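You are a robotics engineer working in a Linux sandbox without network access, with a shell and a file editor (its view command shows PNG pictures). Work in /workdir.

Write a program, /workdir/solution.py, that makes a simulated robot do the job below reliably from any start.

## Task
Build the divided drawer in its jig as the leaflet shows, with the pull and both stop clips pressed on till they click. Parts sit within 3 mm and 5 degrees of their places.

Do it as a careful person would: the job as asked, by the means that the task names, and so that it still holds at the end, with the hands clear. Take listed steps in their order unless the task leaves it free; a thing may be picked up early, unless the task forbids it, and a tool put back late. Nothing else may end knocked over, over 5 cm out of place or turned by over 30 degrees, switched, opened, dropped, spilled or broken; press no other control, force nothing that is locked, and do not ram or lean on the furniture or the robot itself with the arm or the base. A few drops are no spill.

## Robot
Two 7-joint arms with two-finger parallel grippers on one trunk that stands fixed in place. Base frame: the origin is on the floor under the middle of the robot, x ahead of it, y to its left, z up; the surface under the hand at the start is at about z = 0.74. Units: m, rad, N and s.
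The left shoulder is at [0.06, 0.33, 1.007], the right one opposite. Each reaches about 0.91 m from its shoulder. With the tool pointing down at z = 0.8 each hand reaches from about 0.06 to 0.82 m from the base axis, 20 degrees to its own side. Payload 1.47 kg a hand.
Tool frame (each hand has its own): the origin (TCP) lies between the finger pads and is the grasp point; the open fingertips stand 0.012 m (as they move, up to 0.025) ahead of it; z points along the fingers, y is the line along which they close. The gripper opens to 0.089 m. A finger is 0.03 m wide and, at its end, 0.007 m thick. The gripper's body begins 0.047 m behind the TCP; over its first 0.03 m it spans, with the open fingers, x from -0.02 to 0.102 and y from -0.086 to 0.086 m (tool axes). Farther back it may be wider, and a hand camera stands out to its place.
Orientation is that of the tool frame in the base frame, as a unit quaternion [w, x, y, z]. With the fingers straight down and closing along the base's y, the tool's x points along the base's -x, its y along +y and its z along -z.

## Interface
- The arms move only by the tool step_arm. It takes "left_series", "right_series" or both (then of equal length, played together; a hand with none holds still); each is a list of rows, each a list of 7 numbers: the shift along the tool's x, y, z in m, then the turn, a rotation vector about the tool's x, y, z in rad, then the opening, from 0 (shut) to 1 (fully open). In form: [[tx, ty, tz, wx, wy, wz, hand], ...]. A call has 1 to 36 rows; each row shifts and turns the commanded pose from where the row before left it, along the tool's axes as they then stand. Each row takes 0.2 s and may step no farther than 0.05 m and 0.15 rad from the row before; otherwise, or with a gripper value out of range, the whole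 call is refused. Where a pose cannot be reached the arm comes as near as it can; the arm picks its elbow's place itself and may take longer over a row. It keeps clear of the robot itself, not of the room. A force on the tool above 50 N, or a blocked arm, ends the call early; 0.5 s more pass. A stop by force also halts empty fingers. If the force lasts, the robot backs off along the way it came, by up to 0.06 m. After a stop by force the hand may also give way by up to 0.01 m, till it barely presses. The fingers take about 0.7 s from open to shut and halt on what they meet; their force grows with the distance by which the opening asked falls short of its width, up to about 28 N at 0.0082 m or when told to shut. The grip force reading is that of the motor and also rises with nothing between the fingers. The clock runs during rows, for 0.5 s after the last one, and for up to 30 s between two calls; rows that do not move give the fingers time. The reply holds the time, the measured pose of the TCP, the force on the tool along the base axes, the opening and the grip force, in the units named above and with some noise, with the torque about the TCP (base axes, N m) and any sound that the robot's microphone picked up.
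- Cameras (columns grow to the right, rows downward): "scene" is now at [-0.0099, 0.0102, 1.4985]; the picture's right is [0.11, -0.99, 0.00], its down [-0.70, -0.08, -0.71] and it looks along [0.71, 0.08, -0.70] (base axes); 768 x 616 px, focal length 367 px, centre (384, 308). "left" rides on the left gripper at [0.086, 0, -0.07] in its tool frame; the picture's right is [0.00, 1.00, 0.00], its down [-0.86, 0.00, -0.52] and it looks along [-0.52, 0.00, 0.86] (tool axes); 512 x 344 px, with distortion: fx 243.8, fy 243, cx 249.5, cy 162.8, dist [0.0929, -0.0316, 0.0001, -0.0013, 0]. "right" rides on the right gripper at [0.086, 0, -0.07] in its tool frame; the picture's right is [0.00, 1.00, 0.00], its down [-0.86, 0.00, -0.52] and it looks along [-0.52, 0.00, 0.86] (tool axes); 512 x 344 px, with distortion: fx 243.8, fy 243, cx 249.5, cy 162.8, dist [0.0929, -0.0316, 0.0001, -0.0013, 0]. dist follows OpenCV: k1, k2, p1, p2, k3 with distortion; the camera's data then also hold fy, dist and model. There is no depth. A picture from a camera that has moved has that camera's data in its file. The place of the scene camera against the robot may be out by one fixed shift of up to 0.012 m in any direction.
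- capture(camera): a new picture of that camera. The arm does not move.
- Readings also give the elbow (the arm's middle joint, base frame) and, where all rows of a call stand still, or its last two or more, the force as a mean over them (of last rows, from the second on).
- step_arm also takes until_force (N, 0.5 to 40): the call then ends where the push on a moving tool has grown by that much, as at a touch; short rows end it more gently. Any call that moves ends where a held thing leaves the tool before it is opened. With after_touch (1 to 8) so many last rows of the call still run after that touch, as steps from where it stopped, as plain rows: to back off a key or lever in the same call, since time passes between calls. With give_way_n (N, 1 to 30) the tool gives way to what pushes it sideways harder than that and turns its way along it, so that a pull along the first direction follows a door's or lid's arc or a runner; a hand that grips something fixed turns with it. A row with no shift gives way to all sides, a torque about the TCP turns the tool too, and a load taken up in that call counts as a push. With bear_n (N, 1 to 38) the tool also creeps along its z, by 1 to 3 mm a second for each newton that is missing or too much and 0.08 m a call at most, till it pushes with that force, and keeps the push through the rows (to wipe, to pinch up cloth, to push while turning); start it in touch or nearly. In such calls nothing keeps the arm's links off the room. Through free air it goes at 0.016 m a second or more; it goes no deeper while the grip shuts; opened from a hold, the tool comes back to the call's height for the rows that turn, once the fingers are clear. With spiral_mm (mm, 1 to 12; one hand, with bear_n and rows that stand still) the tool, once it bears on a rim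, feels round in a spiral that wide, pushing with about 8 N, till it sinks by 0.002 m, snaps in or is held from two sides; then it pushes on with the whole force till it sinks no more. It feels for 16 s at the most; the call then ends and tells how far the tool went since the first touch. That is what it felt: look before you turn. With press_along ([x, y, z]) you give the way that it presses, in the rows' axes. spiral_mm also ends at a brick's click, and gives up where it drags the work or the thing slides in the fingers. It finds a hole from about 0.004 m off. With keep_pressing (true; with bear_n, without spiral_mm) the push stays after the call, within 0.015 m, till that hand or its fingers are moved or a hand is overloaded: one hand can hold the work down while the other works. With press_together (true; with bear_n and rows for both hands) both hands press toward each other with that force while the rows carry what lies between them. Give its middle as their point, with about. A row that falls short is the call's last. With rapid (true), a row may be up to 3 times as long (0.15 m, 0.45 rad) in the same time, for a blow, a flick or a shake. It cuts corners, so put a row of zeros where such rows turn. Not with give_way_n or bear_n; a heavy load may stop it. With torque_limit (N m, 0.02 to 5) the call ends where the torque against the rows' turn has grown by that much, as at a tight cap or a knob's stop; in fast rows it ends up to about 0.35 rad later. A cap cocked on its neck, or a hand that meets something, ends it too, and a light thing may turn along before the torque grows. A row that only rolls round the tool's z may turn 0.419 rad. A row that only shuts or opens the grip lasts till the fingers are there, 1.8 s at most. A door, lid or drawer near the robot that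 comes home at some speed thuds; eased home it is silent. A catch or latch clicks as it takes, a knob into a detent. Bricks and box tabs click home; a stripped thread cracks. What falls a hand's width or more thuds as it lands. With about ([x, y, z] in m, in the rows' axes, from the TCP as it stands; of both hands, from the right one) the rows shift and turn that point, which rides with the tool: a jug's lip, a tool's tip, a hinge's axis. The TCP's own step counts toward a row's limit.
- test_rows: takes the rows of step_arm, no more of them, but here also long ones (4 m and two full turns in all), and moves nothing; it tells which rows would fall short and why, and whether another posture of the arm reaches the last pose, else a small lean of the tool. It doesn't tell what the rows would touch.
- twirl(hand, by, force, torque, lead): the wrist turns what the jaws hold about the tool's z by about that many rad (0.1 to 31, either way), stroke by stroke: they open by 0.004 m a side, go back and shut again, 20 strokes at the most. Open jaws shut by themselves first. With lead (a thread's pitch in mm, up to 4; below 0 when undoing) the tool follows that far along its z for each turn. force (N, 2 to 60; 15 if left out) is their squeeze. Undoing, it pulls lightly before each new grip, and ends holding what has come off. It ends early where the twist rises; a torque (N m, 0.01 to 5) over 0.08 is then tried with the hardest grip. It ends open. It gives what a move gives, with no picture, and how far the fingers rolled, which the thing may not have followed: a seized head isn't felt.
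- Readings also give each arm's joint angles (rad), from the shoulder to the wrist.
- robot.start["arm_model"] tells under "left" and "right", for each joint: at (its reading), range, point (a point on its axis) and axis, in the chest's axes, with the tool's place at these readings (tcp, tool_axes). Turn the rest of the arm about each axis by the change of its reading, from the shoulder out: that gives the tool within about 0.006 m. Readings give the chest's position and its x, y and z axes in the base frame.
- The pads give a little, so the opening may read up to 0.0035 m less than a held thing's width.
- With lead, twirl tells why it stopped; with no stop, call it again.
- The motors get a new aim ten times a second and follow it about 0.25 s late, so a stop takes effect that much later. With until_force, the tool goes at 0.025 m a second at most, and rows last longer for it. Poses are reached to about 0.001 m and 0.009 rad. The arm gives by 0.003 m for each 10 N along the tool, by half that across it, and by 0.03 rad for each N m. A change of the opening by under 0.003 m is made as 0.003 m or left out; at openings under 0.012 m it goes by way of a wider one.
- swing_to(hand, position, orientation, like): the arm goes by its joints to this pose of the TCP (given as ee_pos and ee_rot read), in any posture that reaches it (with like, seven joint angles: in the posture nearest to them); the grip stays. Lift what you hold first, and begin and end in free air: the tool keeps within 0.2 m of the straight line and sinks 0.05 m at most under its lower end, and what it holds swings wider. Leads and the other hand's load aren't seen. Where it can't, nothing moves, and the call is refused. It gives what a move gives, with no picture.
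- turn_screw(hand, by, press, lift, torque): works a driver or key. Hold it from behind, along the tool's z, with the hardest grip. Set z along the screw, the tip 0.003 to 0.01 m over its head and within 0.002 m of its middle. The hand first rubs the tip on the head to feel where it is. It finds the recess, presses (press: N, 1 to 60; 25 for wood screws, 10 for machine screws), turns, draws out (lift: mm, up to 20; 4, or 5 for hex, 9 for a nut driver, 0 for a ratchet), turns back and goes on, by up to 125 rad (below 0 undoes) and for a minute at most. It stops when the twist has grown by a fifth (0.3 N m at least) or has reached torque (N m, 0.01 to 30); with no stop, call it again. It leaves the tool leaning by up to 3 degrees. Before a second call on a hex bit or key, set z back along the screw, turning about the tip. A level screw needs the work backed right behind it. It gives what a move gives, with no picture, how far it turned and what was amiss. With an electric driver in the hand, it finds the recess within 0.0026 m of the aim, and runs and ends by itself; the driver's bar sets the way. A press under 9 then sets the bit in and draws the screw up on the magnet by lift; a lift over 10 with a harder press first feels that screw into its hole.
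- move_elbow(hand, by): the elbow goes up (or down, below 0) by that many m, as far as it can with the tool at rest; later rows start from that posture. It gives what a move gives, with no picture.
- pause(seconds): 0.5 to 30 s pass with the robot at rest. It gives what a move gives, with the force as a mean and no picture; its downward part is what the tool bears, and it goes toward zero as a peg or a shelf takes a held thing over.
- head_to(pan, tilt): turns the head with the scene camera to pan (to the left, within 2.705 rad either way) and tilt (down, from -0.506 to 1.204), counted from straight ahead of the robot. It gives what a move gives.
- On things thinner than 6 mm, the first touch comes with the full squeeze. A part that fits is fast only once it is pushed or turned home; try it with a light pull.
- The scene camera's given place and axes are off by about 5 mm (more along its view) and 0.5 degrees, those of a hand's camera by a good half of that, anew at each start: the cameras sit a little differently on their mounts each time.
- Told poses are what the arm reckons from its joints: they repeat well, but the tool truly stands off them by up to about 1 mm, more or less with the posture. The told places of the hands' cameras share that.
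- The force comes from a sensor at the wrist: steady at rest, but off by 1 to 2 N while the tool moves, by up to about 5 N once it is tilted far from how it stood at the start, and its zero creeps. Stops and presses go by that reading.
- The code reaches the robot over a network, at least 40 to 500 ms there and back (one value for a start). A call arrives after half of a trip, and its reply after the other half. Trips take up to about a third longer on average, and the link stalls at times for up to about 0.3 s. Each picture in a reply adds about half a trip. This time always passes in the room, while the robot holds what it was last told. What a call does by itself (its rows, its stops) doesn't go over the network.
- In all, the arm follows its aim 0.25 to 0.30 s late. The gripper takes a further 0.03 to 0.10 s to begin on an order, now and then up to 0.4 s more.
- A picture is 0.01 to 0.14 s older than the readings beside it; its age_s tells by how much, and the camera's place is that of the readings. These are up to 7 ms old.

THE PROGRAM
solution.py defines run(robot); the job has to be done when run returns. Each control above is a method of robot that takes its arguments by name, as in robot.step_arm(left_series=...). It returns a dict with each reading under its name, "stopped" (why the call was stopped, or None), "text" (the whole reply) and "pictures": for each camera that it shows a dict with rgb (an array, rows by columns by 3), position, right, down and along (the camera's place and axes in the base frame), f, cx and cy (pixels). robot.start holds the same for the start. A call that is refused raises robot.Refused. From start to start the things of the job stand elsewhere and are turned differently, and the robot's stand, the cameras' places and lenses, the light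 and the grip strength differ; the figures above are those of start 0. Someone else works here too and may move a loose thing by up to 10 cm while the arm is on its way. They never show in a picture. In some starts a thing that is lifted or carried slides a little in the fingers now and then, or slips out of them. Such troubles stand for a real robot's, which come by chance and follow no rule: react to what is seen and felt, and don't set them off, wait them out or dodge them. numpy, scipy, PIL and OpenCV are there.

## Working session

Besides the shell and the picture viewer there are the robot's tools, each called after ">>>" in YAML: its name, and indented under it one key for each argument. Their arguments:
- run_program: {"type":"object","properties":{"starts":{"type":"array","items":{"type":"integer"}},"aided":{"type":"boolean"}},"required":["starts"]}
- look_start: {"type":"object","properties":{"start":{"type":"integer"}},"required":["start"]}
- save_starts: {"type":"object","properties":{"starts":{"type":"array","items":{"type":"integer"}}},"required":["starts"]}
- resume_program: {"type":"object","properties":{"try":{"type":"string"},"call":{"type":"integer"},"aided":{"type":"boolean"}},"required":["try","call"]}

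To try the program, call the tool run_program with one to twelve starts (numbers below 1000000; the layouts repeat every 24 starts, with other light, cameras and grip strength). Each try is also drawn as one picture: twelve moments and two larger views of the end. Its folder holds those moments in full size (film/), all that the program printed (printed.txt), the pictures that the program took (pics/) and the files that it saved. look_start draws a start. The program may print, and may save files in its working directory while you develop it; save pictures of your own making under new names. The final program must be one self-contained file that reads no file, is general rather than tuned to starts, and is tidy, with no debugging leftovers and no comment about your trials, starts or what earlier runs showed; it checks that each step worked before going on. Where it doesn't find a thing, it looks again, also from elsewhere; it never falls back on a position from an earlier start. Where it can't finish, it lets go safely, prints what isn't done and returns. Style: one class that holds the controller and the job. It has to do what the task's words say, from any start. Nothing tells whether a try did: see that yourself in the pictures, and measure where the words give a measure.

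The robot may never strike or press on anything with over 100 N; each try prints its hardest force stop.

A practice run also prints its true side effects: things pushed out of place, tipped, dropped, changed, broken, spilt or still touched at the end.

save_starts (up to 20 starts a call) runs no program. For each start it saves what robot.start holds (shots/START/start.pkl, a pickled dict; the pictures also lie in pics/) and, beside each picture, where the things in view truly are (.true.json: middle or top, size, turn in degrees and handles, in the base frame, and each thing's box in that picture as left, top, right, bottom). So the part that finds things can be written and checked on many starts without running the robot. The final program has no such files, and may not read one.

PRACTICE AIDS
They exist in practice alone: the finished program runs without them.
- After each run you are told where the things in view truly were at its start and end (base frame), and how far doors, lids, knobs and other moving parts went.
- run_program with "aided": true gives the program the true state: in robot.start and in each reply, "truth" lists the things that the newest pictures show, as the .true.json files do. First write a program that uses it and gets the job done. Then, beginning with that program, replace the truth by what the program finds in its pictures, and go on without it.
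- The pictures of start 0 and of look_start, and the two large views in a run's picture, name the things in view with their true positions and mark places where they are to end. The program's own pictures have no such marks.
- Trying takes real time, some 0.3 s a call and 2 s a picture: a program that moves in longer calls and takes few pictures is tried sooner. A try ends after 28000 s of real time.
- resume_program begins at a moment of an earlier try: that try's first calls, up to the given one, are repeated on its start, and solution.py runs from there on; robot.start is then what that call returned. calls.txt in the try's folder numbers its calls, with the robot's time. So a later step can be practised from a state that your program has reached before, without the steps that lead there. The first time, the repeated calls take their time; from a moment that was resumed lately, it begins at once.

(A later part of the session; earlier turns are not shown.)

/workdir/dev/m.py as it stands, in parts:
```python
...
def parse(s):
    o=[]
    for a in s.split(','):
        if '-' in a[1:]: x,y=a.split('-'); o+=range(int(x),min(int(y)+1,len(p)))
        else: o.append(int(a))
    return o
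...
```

>>> run_program:
  starts: [226,227,228,229,230,231]

```text
start 226: the program ran to its end; ended at 1525 s after 679 calls; force stops 0; side effects: none; picture: runs/028_start226/film.png
truly, at the start (base frame, m): drawer front middle [0.45, 0.345, 0.778], turned 0.0 degrees; drawer back middle [0.45, 0.295, 0.778], turned 0.0 degrees; drawer side middle [0.46, -0.338, 0.774], turned 0.0 degrees; short divider middle [0.455, 0.152, 0.765], turned 0.0 degrees; long divider middle [0.45, 0.245, 0.765], turned 0.0 degrees; drawer side middle [0.46, -0.385, 0.774], turned 0.0 degrees; short divider middle [0.455, -0.292, 0.765], turned 0.0 degrees; long divider middle [0.45, 0.198, 0.765], turned 0.0 degrees; drawer bin middle [0.522, -0.573, 0.762], turned 71.0 degrees; drawer bin middle [0.76, -0.309, 0.762], turned -20.0 degrees; drawer bin middle [0.405, -0.491, 0.762], turned -11.0 degrees; stop clip middle [0.64, -0.354, 0.75], turned 159.0 degrees; stop clip middle [0.28, -0.015, 0.75], turned -58.0 degrees; edge pull middle [0.293, -0.231, 0.747], turned 134.0 degrees; drawer bottom middle [0.46, -0.07, 0.747], turned -90.0 degrees; drawer leaflet middle [0.793, 0.058, 0.873], turned -84.0 degrees
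truly, at the end (base frame, m): drawer front middle [0.363, -0.07, 0.781], turned -90.0 degrees; drawer back middle [0.557, -0.07, 0.781], turned -90.0 degrees; drawer side middle [0.46, 0.064, 0.784], turned 0.0 degrees; short divider middle [0.46, -0.027, 0.775], turned 0.0 degrees; long divider middle [0.491, -0.071, 0.775], turned -90.0 degrees; drawer side middle [0.46, -0.204, 0.784], turned -180.0 degrees; short divider middle [0.46, -0.115, 0.775], turned 0.0 degrees; long divider middle [0.429, -0.071, 0.775], turned -90.0 degrees; drawer bin middle [0.522, 0.018, 0.776], turned 90.0 degrees; drawer bin middle [0.521, -0.071, 0.776], turned 90.0 degrees; drawer bin middle [0.523, -0.159, 0.776], turned 90.0 degrees; stop clip middle [0.557, -0.16, 0.815], turned 90.0 degrees; stop clip middle [0.557, 0.02, 0.815], turned 90.0 degrees; edge pull middle [0.353, -0.07, 0.808], turned -90.0 degrees
The drawer is built.

start 227: the program ran to its end; ended at 1524 s after 791 calls; force stops 0; side effects: none; picture: runs/028_start227/film.png
truly, at the start (base frame, m): drawer front middle [0.7, 0.345, 0.778], turned 0.0 degrees; drawer back middle [0.7, 0.295, 0.778], turned 0.0 degrees; drawer side middle [0.71, -0.338, 0.774], turned 0.0 degrees; short divider middle [0.705, 0.152, 0.765], turned 0.0 degrees; long divider middle [0.7, 0.245, 0.765], turned 0.0 degrees; drawer side middle [0.71, -0.385, 0.774], turned 0.0 degrees; short divider middle [0.705, -0.292, 0.765], turned 0.0 degrees; long divider middle [0.7, 0.198, 0.765], turned 0.0 degrees; drawer bin middle [0.785, -0.475, 0.762], turned -49.0 degrees; drawer bin middle [0.627, -0.51, 0.762], turned 92.0 degrees; drawer bin middle [0.841, -0.58, 0.762], turned -158.0 degrees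; stop clip middle [0.791, -0.249, 0.75], turned 89.0 degrees; stop clip middle [0.534, -0.348, 0.75], turned -164.0 degrees; edge pull middle [0.546, -0.493, 0.747], turned 88.0 degrees
truly, at the end (base frame, m): drawer front middle [0.613, -0.07, 0.781], turned -90.0 degrees; drawer back middle [0.807, -0.07, 0.781], turned -90.0 degrees; drawer side middle [0.71, 0.064, 0.784], turned 0.0 degrees; short divider middle [0.711, -0.026, 0.775], turned 0.0 degrees; long divider middle [0.742, -0.07, 0.775], turned -90.0 degrees; drawer side middle [0.71, -0.204, 0.784], turned 180.0 degrees; short divider middle [0.711, -0.114, 0.775], turned 0.0 degrees; long divider middle [0.68, -0.07, 0.775], turned -90.0 degrees; drawer bin middle [0.772, 0.019, 0.776], turned -90.0 degrees; drawer bin middle [0.772, -0.07, 0.776], turned -90.0 degrees; drawer bin middle [0.772, -0.157, 0.776], turned -90.0 degrees; stop clip middle [0.807, 0.02, 0.815], turned 90.0 degrees; stop clip middle [0.807, -0.16, 0.815], turned -90.0 degrees; edge pull middle [0.603, -0.07, 0.808], turned -90.0 degrees
Trying again, because the near long divider does not sit right.
The drawer is built.

start 228: the program ran to its end; ended at 1471 s after 754 calls; force stops 0; side effects: none; picture: runs/028_start228/film.png
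truly, at the start (base frame, m): drawer front middle [0.65, 0.395, 0.778], turned 0.0 degrees; drawer back middle [0.65, 0.345, 0.778], turned 0.0 degrees; drawer side middle [0.66, -0.288, 0.774], turned 0.0 degrees; short divider middle [0.655, 0.202, 0.765], turned 0.0 degrees; long divider middle [0.65, 0.295, 0.765], turned 0.0 degrees; drawer side middle [0.66, -0.335, 0.774], turned 0.0 degrees; short divider middle [0.655, -0.242, 0.765], turned 0.0 degrees; long divider middle [0.65, 0.248, 0.765], turned 0.0 degrees; drawer bin middle [0.844, -0.454, 0.762], turned -154.0 degrees; drawer bin middle [0.565, -0.567, 0.762], turned 56.0 degrees; drawer bin middle [0.56, -0.408, 0.762], turned -139.0 degrees; stop clip middle [0.515, -0.187, 0.75], turned -14.0 degrees; stop clip middle [0.455, -0.287, 0.75], turned 0.0 degrees; edge pull middle [0.474, -0.458, 0.747], turned -89.0 degrees; drawer bottom middle [0.66, -0.02, 0.747], turned -90.0 degrees
truly, at the end (base frame, m): drawer front middle [0.563, -0.02, 0.781], turned -90.0 degrees; drawer back middle [0.757, -0.02, 0.781], turned -90.0 degrees; drawer side middle [0.66, 0.114, 0.784], turned 0.0 degrees; short divider middle [0.66, 0.024, 0.775], turned 0.0 degrees; long divider middle [0.691, -0.019, 0.775], turned -90.0 degrees; drawer side middle [0.66, -0.154, 0.784], turned -180.0 degrees; short divider middle [0.66, -0.064, 0.775], turned 0.0 degrees; long divider middle [0.629, -0.02, 0.775], turned -90.0 degrees; drawer bin middle [0.722, 0.068, 0.776], turned -90.0 degrees; drawer bin middle [0.722, -0.019, 0.776], turned 90.0 degrees; drawer bin middle [0.721, -0.107, 0.776], turned -90.0 degrees; stop clip middle [0.757, 0.07, 0.815], turned -90.0 degrees; stop clip middle [0.757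, -0.11, 0.815], turned -90.0 degrees; edge pull middle [0.553, -0.02, 0.808], turned -90.0 degrees
Trying again, because the left clip is not where it was.
The drawer is built.

start 229: the program ran to its end; ended at 1797 s after 879 calls; force stops 0; side effects: none; picture: runs/028_start229/film.png
truly, at the start (base frame, m): drawer front middle [0.7, 0.445, 0.778], turned 0.0 degrees; drawer back middle [0.7, 0.395, 0.778], turned 0.0 degrees; drawer side middle [0.71, -0.238, 0.774], turned 0.0 degrees; short divider middle [0.705, 0.252, 0.765], turned 0.0 degrees; long divider middle [0.7, 0.345, 0.765], turned 0.0 degrees; drawer side middle [0.71, -0.285, 0.774], turned 0.0 degrees; short divider middle [0.705, -0.192, 0.765], turned 0.0 degrees; long divider middle [0.7, 0.298, 0.765], turned 0.0 degrees; drawer bin middle [0.871, -0.466, 0.762], turned -37.0 degrees; drawer bin middle [0.668, -0.415, 0.762], turned -98.0 degrees; drawer bin middle [0.793, -0.373, 0.762], turned -2.0 degrees; stop clip middle [0.569, 0.059, 0.75], turned 143.0 degrees; stop clip middle [0.538, -0.011, 0.75], turned -130.0 degrees; edge pull middle [0.565, -0.436, 0.747], turned -180.0 degrees; drawer bottom middle [0.71, 0.03, 0.747], turned -90.0 degrees
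truly, at the end (base frame, m): drawer front middle [0.613, 0.03, 0.781], turned -90.0 degrees; drawer back middle [0.807, 0.03, 0.781], turned -90.0 degrees; drawer side middle [0.71, 0.164, 0.784], turned 0.0 degrees; short divider middle [0.71, 0.075, 0.775], turned 0.0 degrees; long divider middle [0.741, 0.03, 0.775], turned -90.0 degrees; drawer side middle [0.71, -0.104, 0.784], turned 180.0 degrees; short divider middle [0.71, -0.013, 0.775], turned 0.0 degrees; long divider middle [0.679, 0.031, 0.775], turned -90.0 degrees; drawer bin middle [0.773, 0.118, 0.776], turned 90.0 degrees; drawer bin middle [0.773, 0.03, 0.776], turned -90.0 degrees; drawer bin middle [0.772, -0.057, 0.776], turned 90.0 degrees; stop clip middle [0.807, 0.12, 0.815], turned 90.0 degrees; stop clip middle [0.807, -0.06, 0.815], turned 90.0 degrees; edge pull middle [0.603, 0.03, 0.808], turned -90.0 degrees
Trying again, because the left clip is not where it was.
The drawer is built.

start 230: the program ran to its end; ended at 1896 s after 966 calls; force stops 0; side effects: none; picture: runs/028_start230/film.png
truly, at the start (base frame, m): drawer front middle [0.45, 0.445, 0.778], turned 0.0 degrees; drawer back middle [0.45, 0.395, 0.778], turned 0.0 degrees; drawer side middle [0.46, -0.238, 0.774], turned 0.0 degrees; short divider middle [0.455, 0.252, 0.765], turned 0.0 degrees; long divider middle [0.45, 0.345, 0.765], turned 0.0 degrees; drawer side middle [0.46, -0.285, 0.774], turned 0.0 degrees; short divider middle [0.455, -0.192, 0.765], turned 0.0 degrees; long divider middle [0.45, 0.298, 0.765], turned 0.0 degrees; drawer bin middle [0.623, -0.181, 0.762], turned 106.0 degrees; drawer bin middle [0.669, -0.323, 0.762], turned -68.0 degrees; drawer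 bin middle [0.536, -0.468, 0.762], turned -35.0 degrees; stop clip middle [0.311, -0.206, 0.75], turned 160.0 degrees; stop clip middle [0.391, -0.41, 0.75], turned -85.0 degrees; edge pull middle [0.273, -0.373, 0.747], turned -129.0 degrees; drawer bottom middle [0.46, 0.03, 0.747], turned -90.0 degrees; drawer leaflet middle [0.721, 0.09, 0.873], turned -91.0 degrees
truly, at the end (base frame, m): drawer front middle [0.363, 0.03, 0.781], turned -90.0 degrees; drawer back middle [0.557, 0.03, 0.781], turned -90.0 degrees; drawer side middle [0.461, 0.164, 0.784], turned 0.0 degrees; short divider middle [0.461, 0.074, 0.775], turned 0.0 degrees; long divider middle [0.491, 0.031, 0.775], turned -90.0 degrees; drawer side middle [0.46, -0.104, 0.784], turned -180.0 degrees; short divider middle [0.46, -0.014, 0.775], turned 0.0 degrees; long divider middle [0.429, 0.031, 0.775], turned -90.0 degrees; drawer bin middle [0.522, 0.119, 0.776], turned 90.0 degrees; drawer bin middle [0.523, 0.031, 0.776], turned -90.0 degrees; drawer bin middle [0.522, -0.057, 0.776], turned 90.0 degrees; stop clip middle [0.557, 0.12, 0.815], turned -90.0 degrees; stop clip middle [0.557, -0.06, 0.815], turned 89.0 degrees; edge pull middle [0.353, 0.03, 0.808], turned -90.0 degrees
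Trying again, because the blue bin is not where it was.
Trying again, because the right clip did not go in.
The drawer is built.

start 231: the program ran to its end; ended at 1813 s after 830 calls; force stops 0; side effects: none; picture: runs/028_start231/film.png
truly, at the start (base frame, m): drawer front middle [0.7, 0.495, 0.778], turned 0.0 degrees; drawer back middle [0.7, 0.445, 0.778], turned 0.0 degrees; drawer side middle [0.71, -0.188, 0.774], turned 0.0 degrees; short divider middle [0.705, 0.302, 0.765], turned 0.0 degrees; long divider middle [0.7, 0.395, 0.765], turned 0.0 degrees; drawer side middle [0.71, -0.235, 0.774], turned 0.0 degrees; short divider middle [0.705, -0.142, 0.765], turned 0.0 degrees; long divider middle [0.701, 0.348, 0.765], turned 0.0 degrees; drawer bin middle [0.632, -0.4, 0.762], turned -86.0 degrees; drawer bin middle [0.842, -0.297, 0.762], turned 179.0 degrees; drawer bin middle [0.751, -0.465, 0.762], turned 120.0 degrees; stop clip middle [0.54, 0.016, 0.75], turned -110.0 degrees; stop clip middle [0.51, -0.101, 0.75], turned -157.0 degrees; edge pull middle [0.866, -0.399, 0.747], turned 23.0 degrees; drawer bottom middle [0.71, 0.08, 0.747], turned -90.0 degrees
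truly, at the end (base frame, m): drawer front middle [0.613, 0.08, 0.781], turned -90.0 degrees; drawer back middle [0.807, 0.079, 0.781], turned -90.0 degrees; drawer side middle [0.71, 0.213, 0.784], turned 0.0 degrees; short divider middle [0.71, 0.123, 0.775], turned 0.0 degrees; long divider middle [0.679, 0.079, 0.775], turned -90.0 degrees; drawer side middle [0.71, -0.055, 0.784], turned 180.0 degrees; short divider middle [0.71, 0.036, 0.775], turned 0.0 degrees; long divider middle [0.741, 0.079, 0.775], turned -90.0 degrees; drawer bin middle [0.773, 0.168, 0.776], turned -90.0 degrees; drawer bin middle [0.773, 0.081, 0.776], turned -90.0 degrees; drawer bin middle [0.773, -0.008, 0.776], turned 90.0 degrees; stop clip middle [0.807, 0.169, 0.815], turned 90.0 degrees; stop clip middle [0.807, -0.011, 0.815], turned 90.0 degrees; edge pull middle [0.603, 0.08, 0.808], turned -90.0 degrees
The drawer is built.
```

```bash
cd /workdir; ls runs/028_start226 runs/028_start226/film; sed -n 300,304p runs/028_start226/calls.txt | cut -c1-250; for s in 226 227 228 229 230 231; do echo $s snaps $(grep -ci "snap\|click" runs/028_start$s/calls.txt) thuds $(grep -ci thud runs/028_start$s/calls.txt) left-tool $(grep -c "left the tool" runs/028_start$s/calls.txt); done
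```

```text
runs/028_start226:
calls.txt
film
film.png
pics
printed.txt
solution.py

runs/028_start226/film:
00_0s.png
01_48s.png
02_87s.png
03_225s.png
04_372s.png
05_476s.png
06_662s.png
07_826s.png
08_971s.png
09_1130s.png
10_1273s.png
11_1525s.png
300 693.3 s step_arm
301 694.8 s step_arm
302 696.3 s step_arm
303 697.8 s step_arm
304 701.8 s step_arm
226 snaps 0 thuds 0 left-tool 0
227 snaps 0 thuds 0 left-tool 0
228 snaps 0 thuds 0 left-tool 0
229 snaps 0 thuds 0 left-tool 0
230 snaps 0 thuds 0 left-tool 0
231 snaps 0 thuds 0 left-tool 0
```

View /workdir/runs/028_start230/film.png

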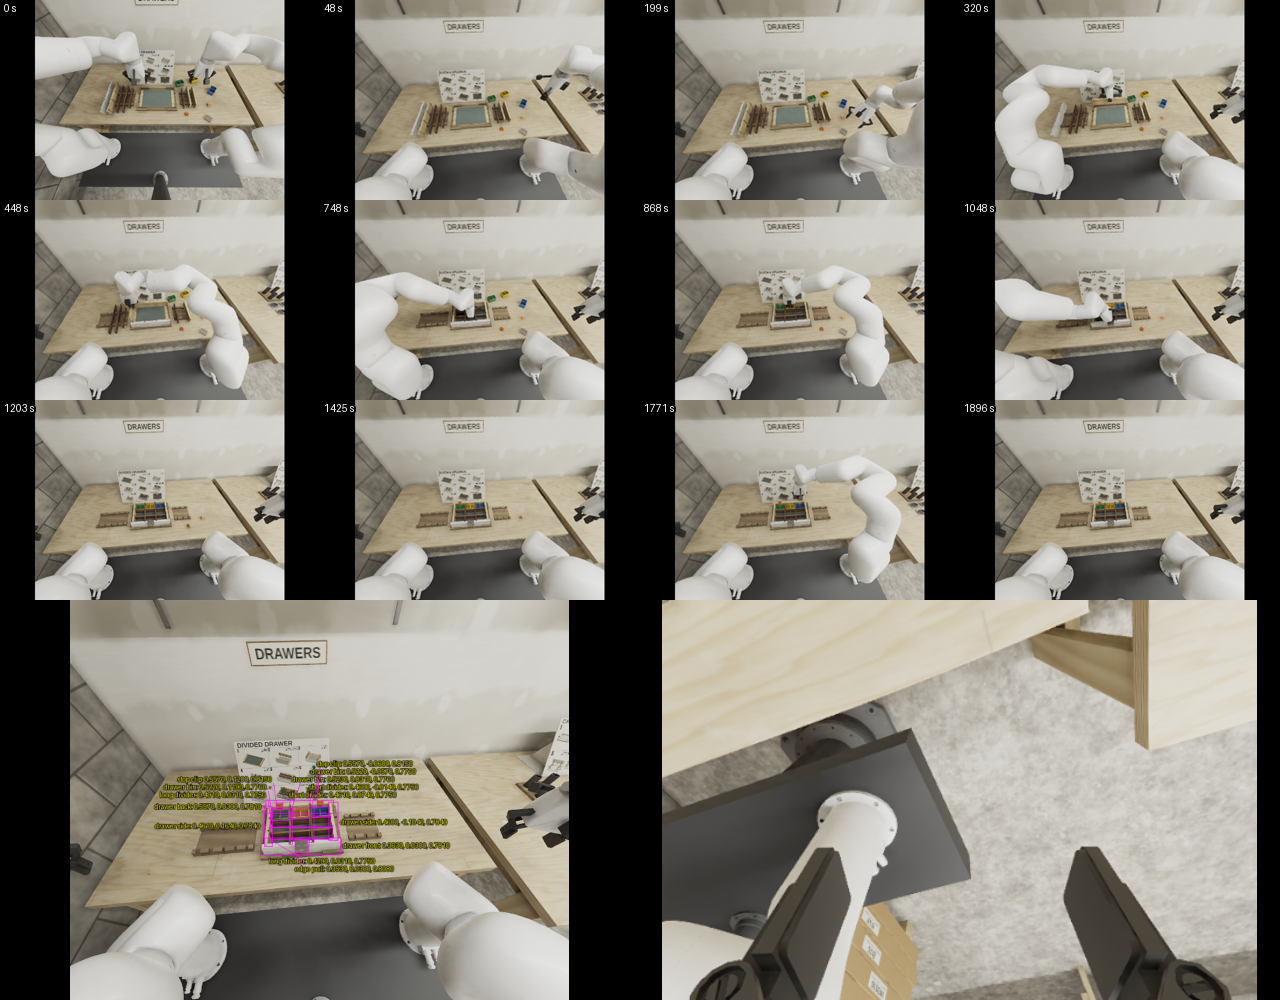

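>>> run_program:
  starts: [232,233,234,235,236,237]

```text
start 232: the program ran to its end; ended at 2084 s after 845 calls; force stops 0; side effects: none; picture: runs/029_start232/film.png
truly, at the start (base frame, m): drawer front middle [0.65, 0.495, 0.778], turned 0.0 degrees; drawer back middle [0.65, 0.445, 0.778], turned 0.0 degrees; drawer side middle [0.66, -0.188, 0.774], turned 0.0 degrees; short divider middle [0.655, 0.302, 0.765], turned 0.0 degrees; long divider middle [0.643, 0.395, 0.765], turned 1.0 degrees; drawer side middle [0.66, -0.235, 0.774], turned 0.0 degrees; short divider middle [0.655, -0.142, 0.765], turned 0.0 degrees; long divider middle [0.65, 0.348, 0.765], turned 0.0 degrees; drawer bin middle [0.889, -0.293, 0.762], turned 85.0 degrees; drawer bin middle [0.79, -0.435, 0.762], turned 98.0 degrees; drawer bin middle [0.814, -0.227, 0.762], turned -82.0 degrees; stop clip middle [0.477, -0.033, 0.75], turned 160.0 degrees; stop clip middle [0.544, -0.419, 0.75], turned 121.0 degrees; edge pull middle [0.559, -0.353, 0.747], turned 75.0 degrees; drawer bottom middle [0.66, 0.08, 0.747], turned -90.0 degrees
truly, at the end (base frame, m): drawer front middle [0.564, 0.08, 0.781], turned -90.0 degrees; drawer back middle [0.757, 0.08, 0.781], turned -90.0 degrees; drawer side middle [0.66, 0.215, 0.784], turned 0.0 degrees; short divider middle [0.661, 0.124, 0.775], turned 0.0 degrees; long divider middle [0.63, 0.08, 0.775], turned -90.0 degrees; drawer side middle [0.66, -0.054, 0.784], turned -180.0 degrees; short divider middle [0.66, 0.036, 0.775], turned 0.0 degrees; long divider middle [0.692, 0.081, 0.775], turned -90.0 degrees; drawer bin middle [0.723, 0.168, 0.776], turned 90.0 degrees; drawer bin middle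 [0.724, 0.08, 0.776], turned 90.0 degrees; drawer bin middle [0.722, -0.007, 0.776], turned -90.0 degrees; stop clip middle [0.757, 0.17, 0.815], turned 90.0 degrees; stop clip middle [0.757, -0.01, 0.815], turned -90.0 degrees; edge pull middle [0.554, 0.08, 0.808], turned -90.0 degrees
The drawer is built.

start 233: the program ran to its end; ended at 2056 s after 924 calls; force stops 0; side effects: none; picture: runs/029_start233/film.png
truly, at the start (base frame, m): drawer front middle [0.65, 0.295, 0.778], turned 0.0 degrees; drawer back middle [0.65, 0.245, 0.778], turned 0.0 degrees; drawer side middle [0.66, -0.388, 0.774], turned 0.0 degrees; short divider middle [0.655, 0.102, 0.765], turned 0.0 degrees; long divider middle [0.65, 0.195, 0.765], turned 0.0 degrees; drawer side middle [0.66, -0.435, 0.774], turned 0.0 degrees; short divider middle [0.655, -0.342, 0.765], turned 0.0 degrees; long divider middle [0.65, 0.148, 0.765], turned 0.0 degrees; drawer bin middle [0.838, -0.35, 0.762], turned -68.0 degrees; drawer bin middle [0.702, -0.551, 0.762], turned 138.0 degrees; drawer bin middle [0.847, -0.491, 0.762], turned -57.0 degrees; stop clip middle [0.485, -0.322, 0.75], turned 32.0 degrees; stop clip middle [0.517, -0.256, 0.75], turned -170.0 degrees; edge pull middle [0.575, -0.492, 0.747], turned -13.0 degrees
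truly, at the end (base frame, m): drawer front middle [0.563, -0.12, 0.781], turned -90.0 degrees; drawer back middle [0.757, -0.12, 0.781], turned -90.0 degrees; drawer side middle [0.66, 0.014, 0.784], turned 0.0 degrees; short divider middle [0.66, -0.075, 0.775], turned 0.0 degrees; long divider middle [0.691, -0.12, 0.775], turned -90.0 degrees; drawer side middle [0.66, -0.254, 0.784], turned 180.0 degrees; short divider middle [0.66, -0.163, 0.775], turned 0.0 degrees; long divider middle [0.629, -0.119, 0.775], turned 90.0 degrees; drawer bin middle [0.722, -0.031, 0.776], turned -90.0 degrees; drawer bin middle [0.721, -0.119, 0.776], turned -90.0 degrees; drawer bin middle [0.722, -0.208, 0.776], turned -90.0 degrees; stop clip middle [0.757, -0.21, 0.815], turned -90.0 degrees; stop clip middle [0.757, -0.03, 0.815], turned 90.0 degrees; edge pull middle [0.553, -0.12, 0.808], turned -90.0 degrees
Trying again, because the right short divider slipped out of the fingers.
Trying again, because the yellow bin slipped out of the fingers.
The drawer is built.

start 234: the program ran to its end; ended at 1858 s after 875 calls; force stops 0; side effects: none; picture: runs/029_start234/film.png
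truly, at the start (base frame, m): drawer front middle [0.65, 0.295, 0.778], turned 0.0 degrees; drawer back middle [0.65, 0.245, 0.778], turned 0.0 degrees; drawer side middle [0.66, -0.388, 0.774], turned 0.0 degrees; short divider middle [0.655, 0.102, 0.765], turned 0.0 degrees; long divider middle [0.65, 0.195, 0.765], turned 0.0 degrees; drawer side middle [0.66, -0.435, 0.774], turned 0.0 degrees; short divider middle [0.655, -0.342, 0.765], turned 0.0 degrees; long divider middle [0.65, 0.148, 0.765], turned 0.0 degrees; drawer bin middle [0.925, -0.341, 0.762], turned 176.0 degrees; drawer bin middle [0.754, -0.514, 0.762], turned 177.0 degrees; drawer bin middle [0.874, -0.588, 0.762], turned -163.0 degrees; stop clip middle [0.648, -0.3, 0.75], turned 86.0 degrees; stop clip middle [0.518, -0.278, 0.75], turned 105.0 degrees; edge pull middle [0.501, -0.453, 0.747], turned -12.0 degrees; drawer bottom middle [0.66, -0.12, 0.747], turned -90.0 degrees
truly, at the end (base frame, m): drawer front middle [0.563, -0.12, 0.781], turned -90.0 degrees; drawer back middle [0.757, -0.12, 0.781], turned -90.0 degrees; drawer side middle [0.66, 0.014, 0.784], turned 0.0 degrees; short divider middle [0.66, -0.076, 0.775], turned 0.0 degrees; long divider middle [0.629, -0.119, 0.775], turned -90.0 degrees; drawer side middle [0.66, -0.254, 0.784], turned -180.0 degrees; short divider middle [0.66, -0.164, 0.775], turned 0.0 degrees; long divider middle [0.691, -0.12, 0.775], turned -90.0 degrees; drawer bin middle [0.722, -0.032, 0.776], turned 90.0 degrees; drawer bin middle [0.72, -0.119, 0.776], turned -90.0 degrees; drawer bin middle [0.723, -0.208, 0.776], turned -90.0 degrees; stop clip middle [0.757, -0.21, 0.815], turned 90.0 degrees; stop clip middle [0.757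, -0.03, 0.815], turned -90.0 degrees; edge pull middle [0.553, -0.12, 0.808], turned -90.0 degrees
Trying again, because the near long divider slipped out of the fingers.
Trying again, because the grasp on the left clip failed.
Trying again, because the right clip slipped out of the fingers.
The drawer is built.

start 235: the program ran to its end; ended at 1441 s after 710 calls; force stops 0; side effects: none; picture: runs/029_start235/film.png
truly, at the start (base frame, m): drawer front middle [0.7, 0.395, 0.778], turned 0.0 degrees; drawer back middle [0.7, 0.345, 0.778], turned 0.0 degrees; drawer side middle [0.71, -0.288, 0.774], turned 0.0 degrees; short divider middle [0.705, 0.202, 0.765], turned 0.0 degrees; long divider middle [0.7, 0.295, 0.765], turned 0.0 degrees; drawer side middle [0.71, -0.335, 0.774], turned 0.0 degrees; short divider middle [0.705, -0.242, 0.765], turned 0.0 degrees; long divider middle [0.7, 0.248, 0.765], turned 0.0 degrees; drawer bin middle [0.874, -0.179, 0.762], turned 111.0 degrees; drawer bin middle [0.629, -0.437, 0.762], turned 114.0 degrees; drawer bin middle [0.91, -0.326, 0.762], turned -143.0 degrees; stop clip middle [0.519, -0.406, 0.75], turned -143.0 degrees; stop clip middle [0.53, -0.246, 0.75], turned -9.0 degrees; edge pull middle [0.809, -0.452, 0.747], turned 19.0 degrees; drawer bottom middle [0.71, -0.02, 0.747], turned -90.0 degrees
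truly, at the end (base frame, m): drawer front middle [0.613, -0.021, 0.781], turned -90.0 degrees; drawer back middle [0.807, -0.02, 0.781], turned -90.0 degrees; drawer side middle [0.71, 0.114, 0.784], turned 0.0 degrees; short divider middle [0.71, 0.024, 0.775], turned 1.0 degrees; long divider middle [0.679, -0.021, 0.775], turned -90.0 degrees; drawer side middle [0.71, -0.154, 0.784], turned -180.0 degrees; short divider middle [0.71, -0.064, 0.775], turned 0.0 degrees; long divider middle [0.741, -0.019, 0.775], turned -90.0 degrees; drawer bin middle [0.773, 0.068, 0.776], turned 90.0 degrees; drawer bin middle [0.772, -0.02, 0.776], turned 90.0 degrees; drawer bin middle [0.772, -0.107, 0.776], turned -90.0 degrees; stop clip middle [0.807, -0.11, 0.815], turned 90.0 degrees; stop clip middle [0.807, 0.07, 0.815], turned -90.0 degrees; edge pull middle [0.603, -0.021, 0.808], turned -90.0 degrees
The drawer is built.

start 236: the program ran to its end; ended at 1522 s after 768 calls; force stops 0; side effects: none; picture: runs/029_start236/film.png
truly, at the start (base frame, m): drawer front middle [0.55, 0.445, 0.778], turned 0.0 degrees; drawer back middle [0.55, 0.395, 0.778], turned 0.0 degrees; drawer side middle [0.56, -0.238, 0.774], turned 0.0 degrees; short divider middle [0.555, 0.252, 0.765], turned 0.0 degrees; long divider middle [0.55, 0.345, 0.765], turned 0.0 degrees; drawer side middle [0.56, -0.285, 0.774], turned 0.0 degrees; short divider middle [0.555, -0.192, 0.765], turned 0.0 degrees; long divider middle [0.55, 0.298, 0.765], turned 0.0 degrees; drawer bin middle [0.737, -0.455, 0.762], turned 73.0 degrees; drawer bin middle [0.79, -0.182, 0.762], turned -53.0 degrees; drawer bin middle [0.815, -0.342, 0.762], turned 109.0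 degrees; stop clip middle [0.658, -0.41, 0.75], turned 50.0 degrees; stop clip middle [0.376, -0.463, 0.75], turned -13.0 degrees; edge pull middle [0.394, -0.366, 0.747], turned -36.0 degrees; drawer bottom middle [0.56, 0.03, 0.747], turned -90.0 degrees
truly, at the end (base frame, m): drawer front middle [0.463, 0.03, 0.781], turned -90.0 degrees; drawer back middle [0.657, 0.03, 0.781], turned -90.0 degrees; drawer side middle [0.56, 0.164, 0.784], turned 0.0 degrees; short divider middle [0.561, 0.074, 0.775], turned 0.0 degrees; long divider middle [0.529, 0.029, 0.775], turned -90.0 degrees; drawer side middle [0.56, -0.104, 0.784], turned 180.0 degrees; short divider middle [0.561, -0.014, 0.775], turned 0.0 degrees; long divider middle [0.591, 0.03, 0.775], turned -90.0 degrees; drawer bin middle [0.622, 0.118, 0.776], turned 90.0 degrees; drawer bin middle [0.623, 0.031, 0.776], turned -90.0 degrees; drawer bin middle [0.622, -0.058, 0.776], turned 90.0 degrees; stop clip middle [0.657, 0.12, 0.815], turned -90.0 degrees; stop clip middle [0.657, -0.06, 0.815], turned -90.0 degrees; edge pull middle [0.453, 0.03, 0.808], turned -90.0 degrees
The drawer is built.

start 237: the program ran to its end; ended at 1874 s after 892 calls; force stops 0; side effects: none; picture: runs/029_start237/film.png
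truly, at the start (base frame, m): drawer front middle [0.65, 0.395, 0.778], turned 0.0 degrees; drawer back middle [0.65, 0.345, 0.778], turned 0.0 degrees; drawer side middle [0.66, -0.288, 0.774], turned 0.0 degrees; short divider middle [0.655, 0.202, 0.765], turned 0.0 degrees; long divider middle [0.65, 0.295, 0.765], turned 0.0 degrees; drawer side middle [0.66, -0.335, 0.774], turned 0.0 degrees; short divider middle [0.655, -0.242, 0.765], turned 0.0 degrees; long divider middle [0.65, 0.248, 0.765], turned 0.0 degrees; drawer bin middle [0.828, -0.282, 0.762], turned 71.0 degrees; drawer bin middle [0.483, -0.22, 0.762], turned 170.0 degrees; drawer bin middle [0.557, -0.43, 0.762], turned 64.0 degrees; stop clip middle [0.747, -0.201, 0.751], turned -105.0 degrees; stop clip middle [0.47, -0.422, 0.75], turned -79.0 degrees; edge pull middle [0.72, -0.445, 0.747], turned -104.0 degrees; drawer bottom middle [0.66, -0.02, 0.747], turned -90.0 degrees
truly, at the end (base frame, m): drawer front middle [0.563, -0.02, 0.781], turned -90.0 degrees; drawer back middle [0.757, -0.02, 0.781], turned -90.0 degrees; drawer side middle [0.66, 0.115, 0.784], turned 0.0 degrees; short divider middle [0.66, 0.024, 0.775], turned 0.0 degrees; long divider middle [0.629, -0.02, 0.775], turned -90.0 degrees; drawer side middle [0.66, -0.153, 0.784], turned 180.0 degrees; short divider middle [0.66, -0.064, 0.775], turned 0.0 degrees; long divider middle [0.691, -0.02, 0.775], turned 90.0 degrees; drawer bin middle [0.724, 0.068, 0.776], turned 90.0 degrees; drawer bin middle [0.722, -0.019, 0.776], turned -90.0 degrees; drawer bin middle [0.723, -0.107, 0.776], turned 90.0 degrees; stop clip middle [0.757, 0.07, 0.815], turned 90.0 degrees; stop clip middle [0.757, -0.11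, 0.815], turned 90.0 degrees; edge pull middle [0.554, -0.02, 0.808], turned -90.0 degrees
Trying again, because the right side slipped out of the fingers.
Trying again, because the right clip slipped out of the fingers.
The drawer is built.
```

```bash
cd /workdir && cmp solution.py dev/final_028.py && cmp solution.py runs/029_start237/solution.py && cmp solution.py runs/028_start226/solution.py && echo same-file && python3 - <<'E'
import numpy as np, glob, cv2
# true end places (mm) as reported: jig; front, back, side, short, long, side, short, long, 3 bins, 2 clips, pull
D={226:"460 -70; 363 -70 557 -70 460 64 460 -27 491 -71 460 -204 460 -115 429 -71 522 18 521 -71 523 -159 557 -160 557 20 353 -70",
227:"710 -70; 613 -70 807 -70 710 64 711 -26 742 -70 710 -204 711 -114 680 -70 772 19 772 -70 772 -157 807 20 807 -160 603 -70",
228:"660 -20; 563 -20 757 -20 660 114 660 24 691 -19 660 -154 660 -64 629 -20 722 68 722 -19 721 -107 757 70 757 -110 553 -20",
229:"710 30; 613 30 807 30 710 164 710 75 741 30 710 -104 710 -13 679 31 773 118 773 30 772 -57 807 120 807 -60 603 30",
230:"460 30; 363 30 557 30 461 164 461 74 491 31 460 -104 460 -14 429 31 522 119 523 31 522 -57 557 120 557 -60 353 30",
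231:"710 80; 613 80 807 79 710 213 710 123 679 79 710 -55 710 36 741 79 773 168 773 81 773 -8 807 169 807 -11 603 80",
232:"660 80; 564 80 757 80 660 215 661 124 630 80 660 -54 660 36 692 81 723 168 724 80 722 -7 757 170 757 -10 554 80",
233:"660 -120; 563 -120 757 -120 660 14 660 -75 691 -120 660 -254 660 -163 629 -119 722 -31 721 -119 722 -208 757 -210 757 -30 553 -120",
234:"660 -120; 563 -120 757 -120 660 14 660 -76 629 -119 660 -254 660 -164 691 -120 722 -32 720 -119 723 -208 757 -210 757 -30 553 -120",
235:"710 -20; 613 -21 807 -20 710 114 710 24 679 -21 710 -154 710 -64 741 -19 773 68 772 -20 772 -107 807 -110 807 70 603 -21",
236:"560 30; 463 30 657 30 560 164 561 74 529 29 560 -104 561 -14 591 30 622 118 623 31 622 -58 657 120 657 -60 453 30",
237:"660 -20; 563 -20 757 -20 660 115 660 24 629 -20 660 -153 660 -64 691 -20 724 68 722 -19 723 -107 757 70 757 -110 554 -20"}
S,H,L,C=[(0,134),(0,-134)],[(0,43.5),(0,-43.5)],[(31.5,0),(-31.5,0)],[(97,89),(97,-89)]
N=[[(-97,0)],[(97,0)],S,H,L,S,H,L,[(62.2,87.7)],[(62.2,0)],[(62.2,-87.7)],C,C,[(-106.75,0)]]
names='front back side short long side short long green yellow blue clip clip pull'.split()
T=[]
for s,t in D.items():
    j,p=[np.array(x.split(),float) for x in t.split(';')]; p=p.reshape(-1,2)-j
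    e=[np.linalg.norm(np.array(n)-q,axis=1).min() for n,q in zip(N,p)]
    print(s,'worst %.1f mm'%max(e),names[int(np.argmax(e))])
    d=glob.glob(f'runs/02[89]_start{s}')[0]
    F=sorted((f for f in glob.glob(d+'/pics/*.png') if 'scene' not in f),key=lambda f:int(f.split('/')[-1].split('_')[0]))
    im=cv2.imread(F[-1]); cv2.putText(im,str(s),(5,28),0,1,(0,0,255),2); T.append(im)
cv2.imwrite('dev/a.png',np.vstack([np.hstack(T[i:i+4]) for i in range(0,12,4)]))
E
```

```text
same-file
226 worst 1.6 mm yellow
227 worst 1.5 mm long
228 worst 1.4 mm blue
229 worst 1.5 mm short
230 worst 1.3 mm green
231 worst 2.0 mm clip
232 worst 1.8 mm yellow
233 worst 1.6 mm yellow
234 worst 2.4 mm yellow
235 worst 1.1 mm long
236 worst 1.3 mm yellow
237 worst 1.8 mm green
```

View /workdir/dev/a.png

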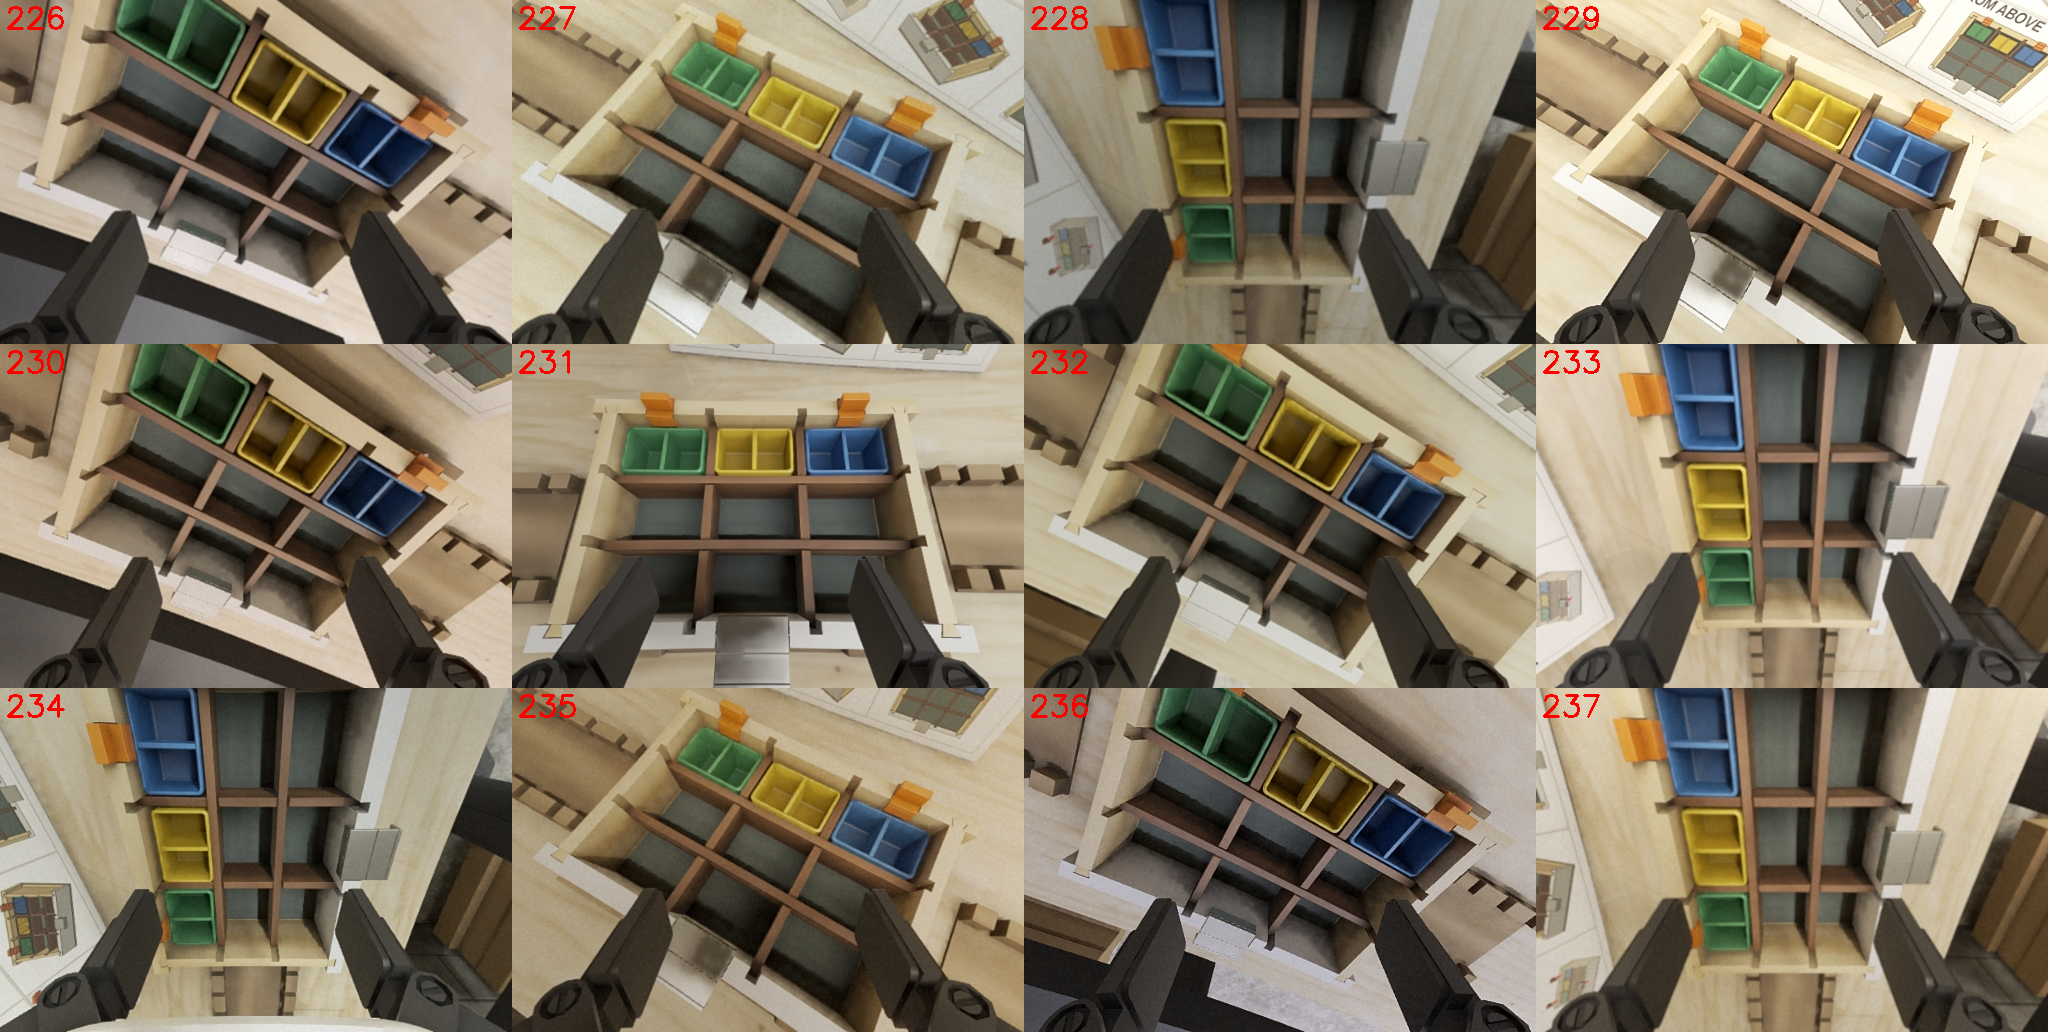

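```bash
cd /workdir && cmp solution.py dev/final_028.py && echo same && python3 -c "import ast;ast.parse(open('solution.py').read());print('parses')" && wc -l solution.py && grep -nE "open\(|pickle|truth|np\.load|imread|imwrite|\.save\(" solution.py
```

```text
same
parses
2199 solution.py
```

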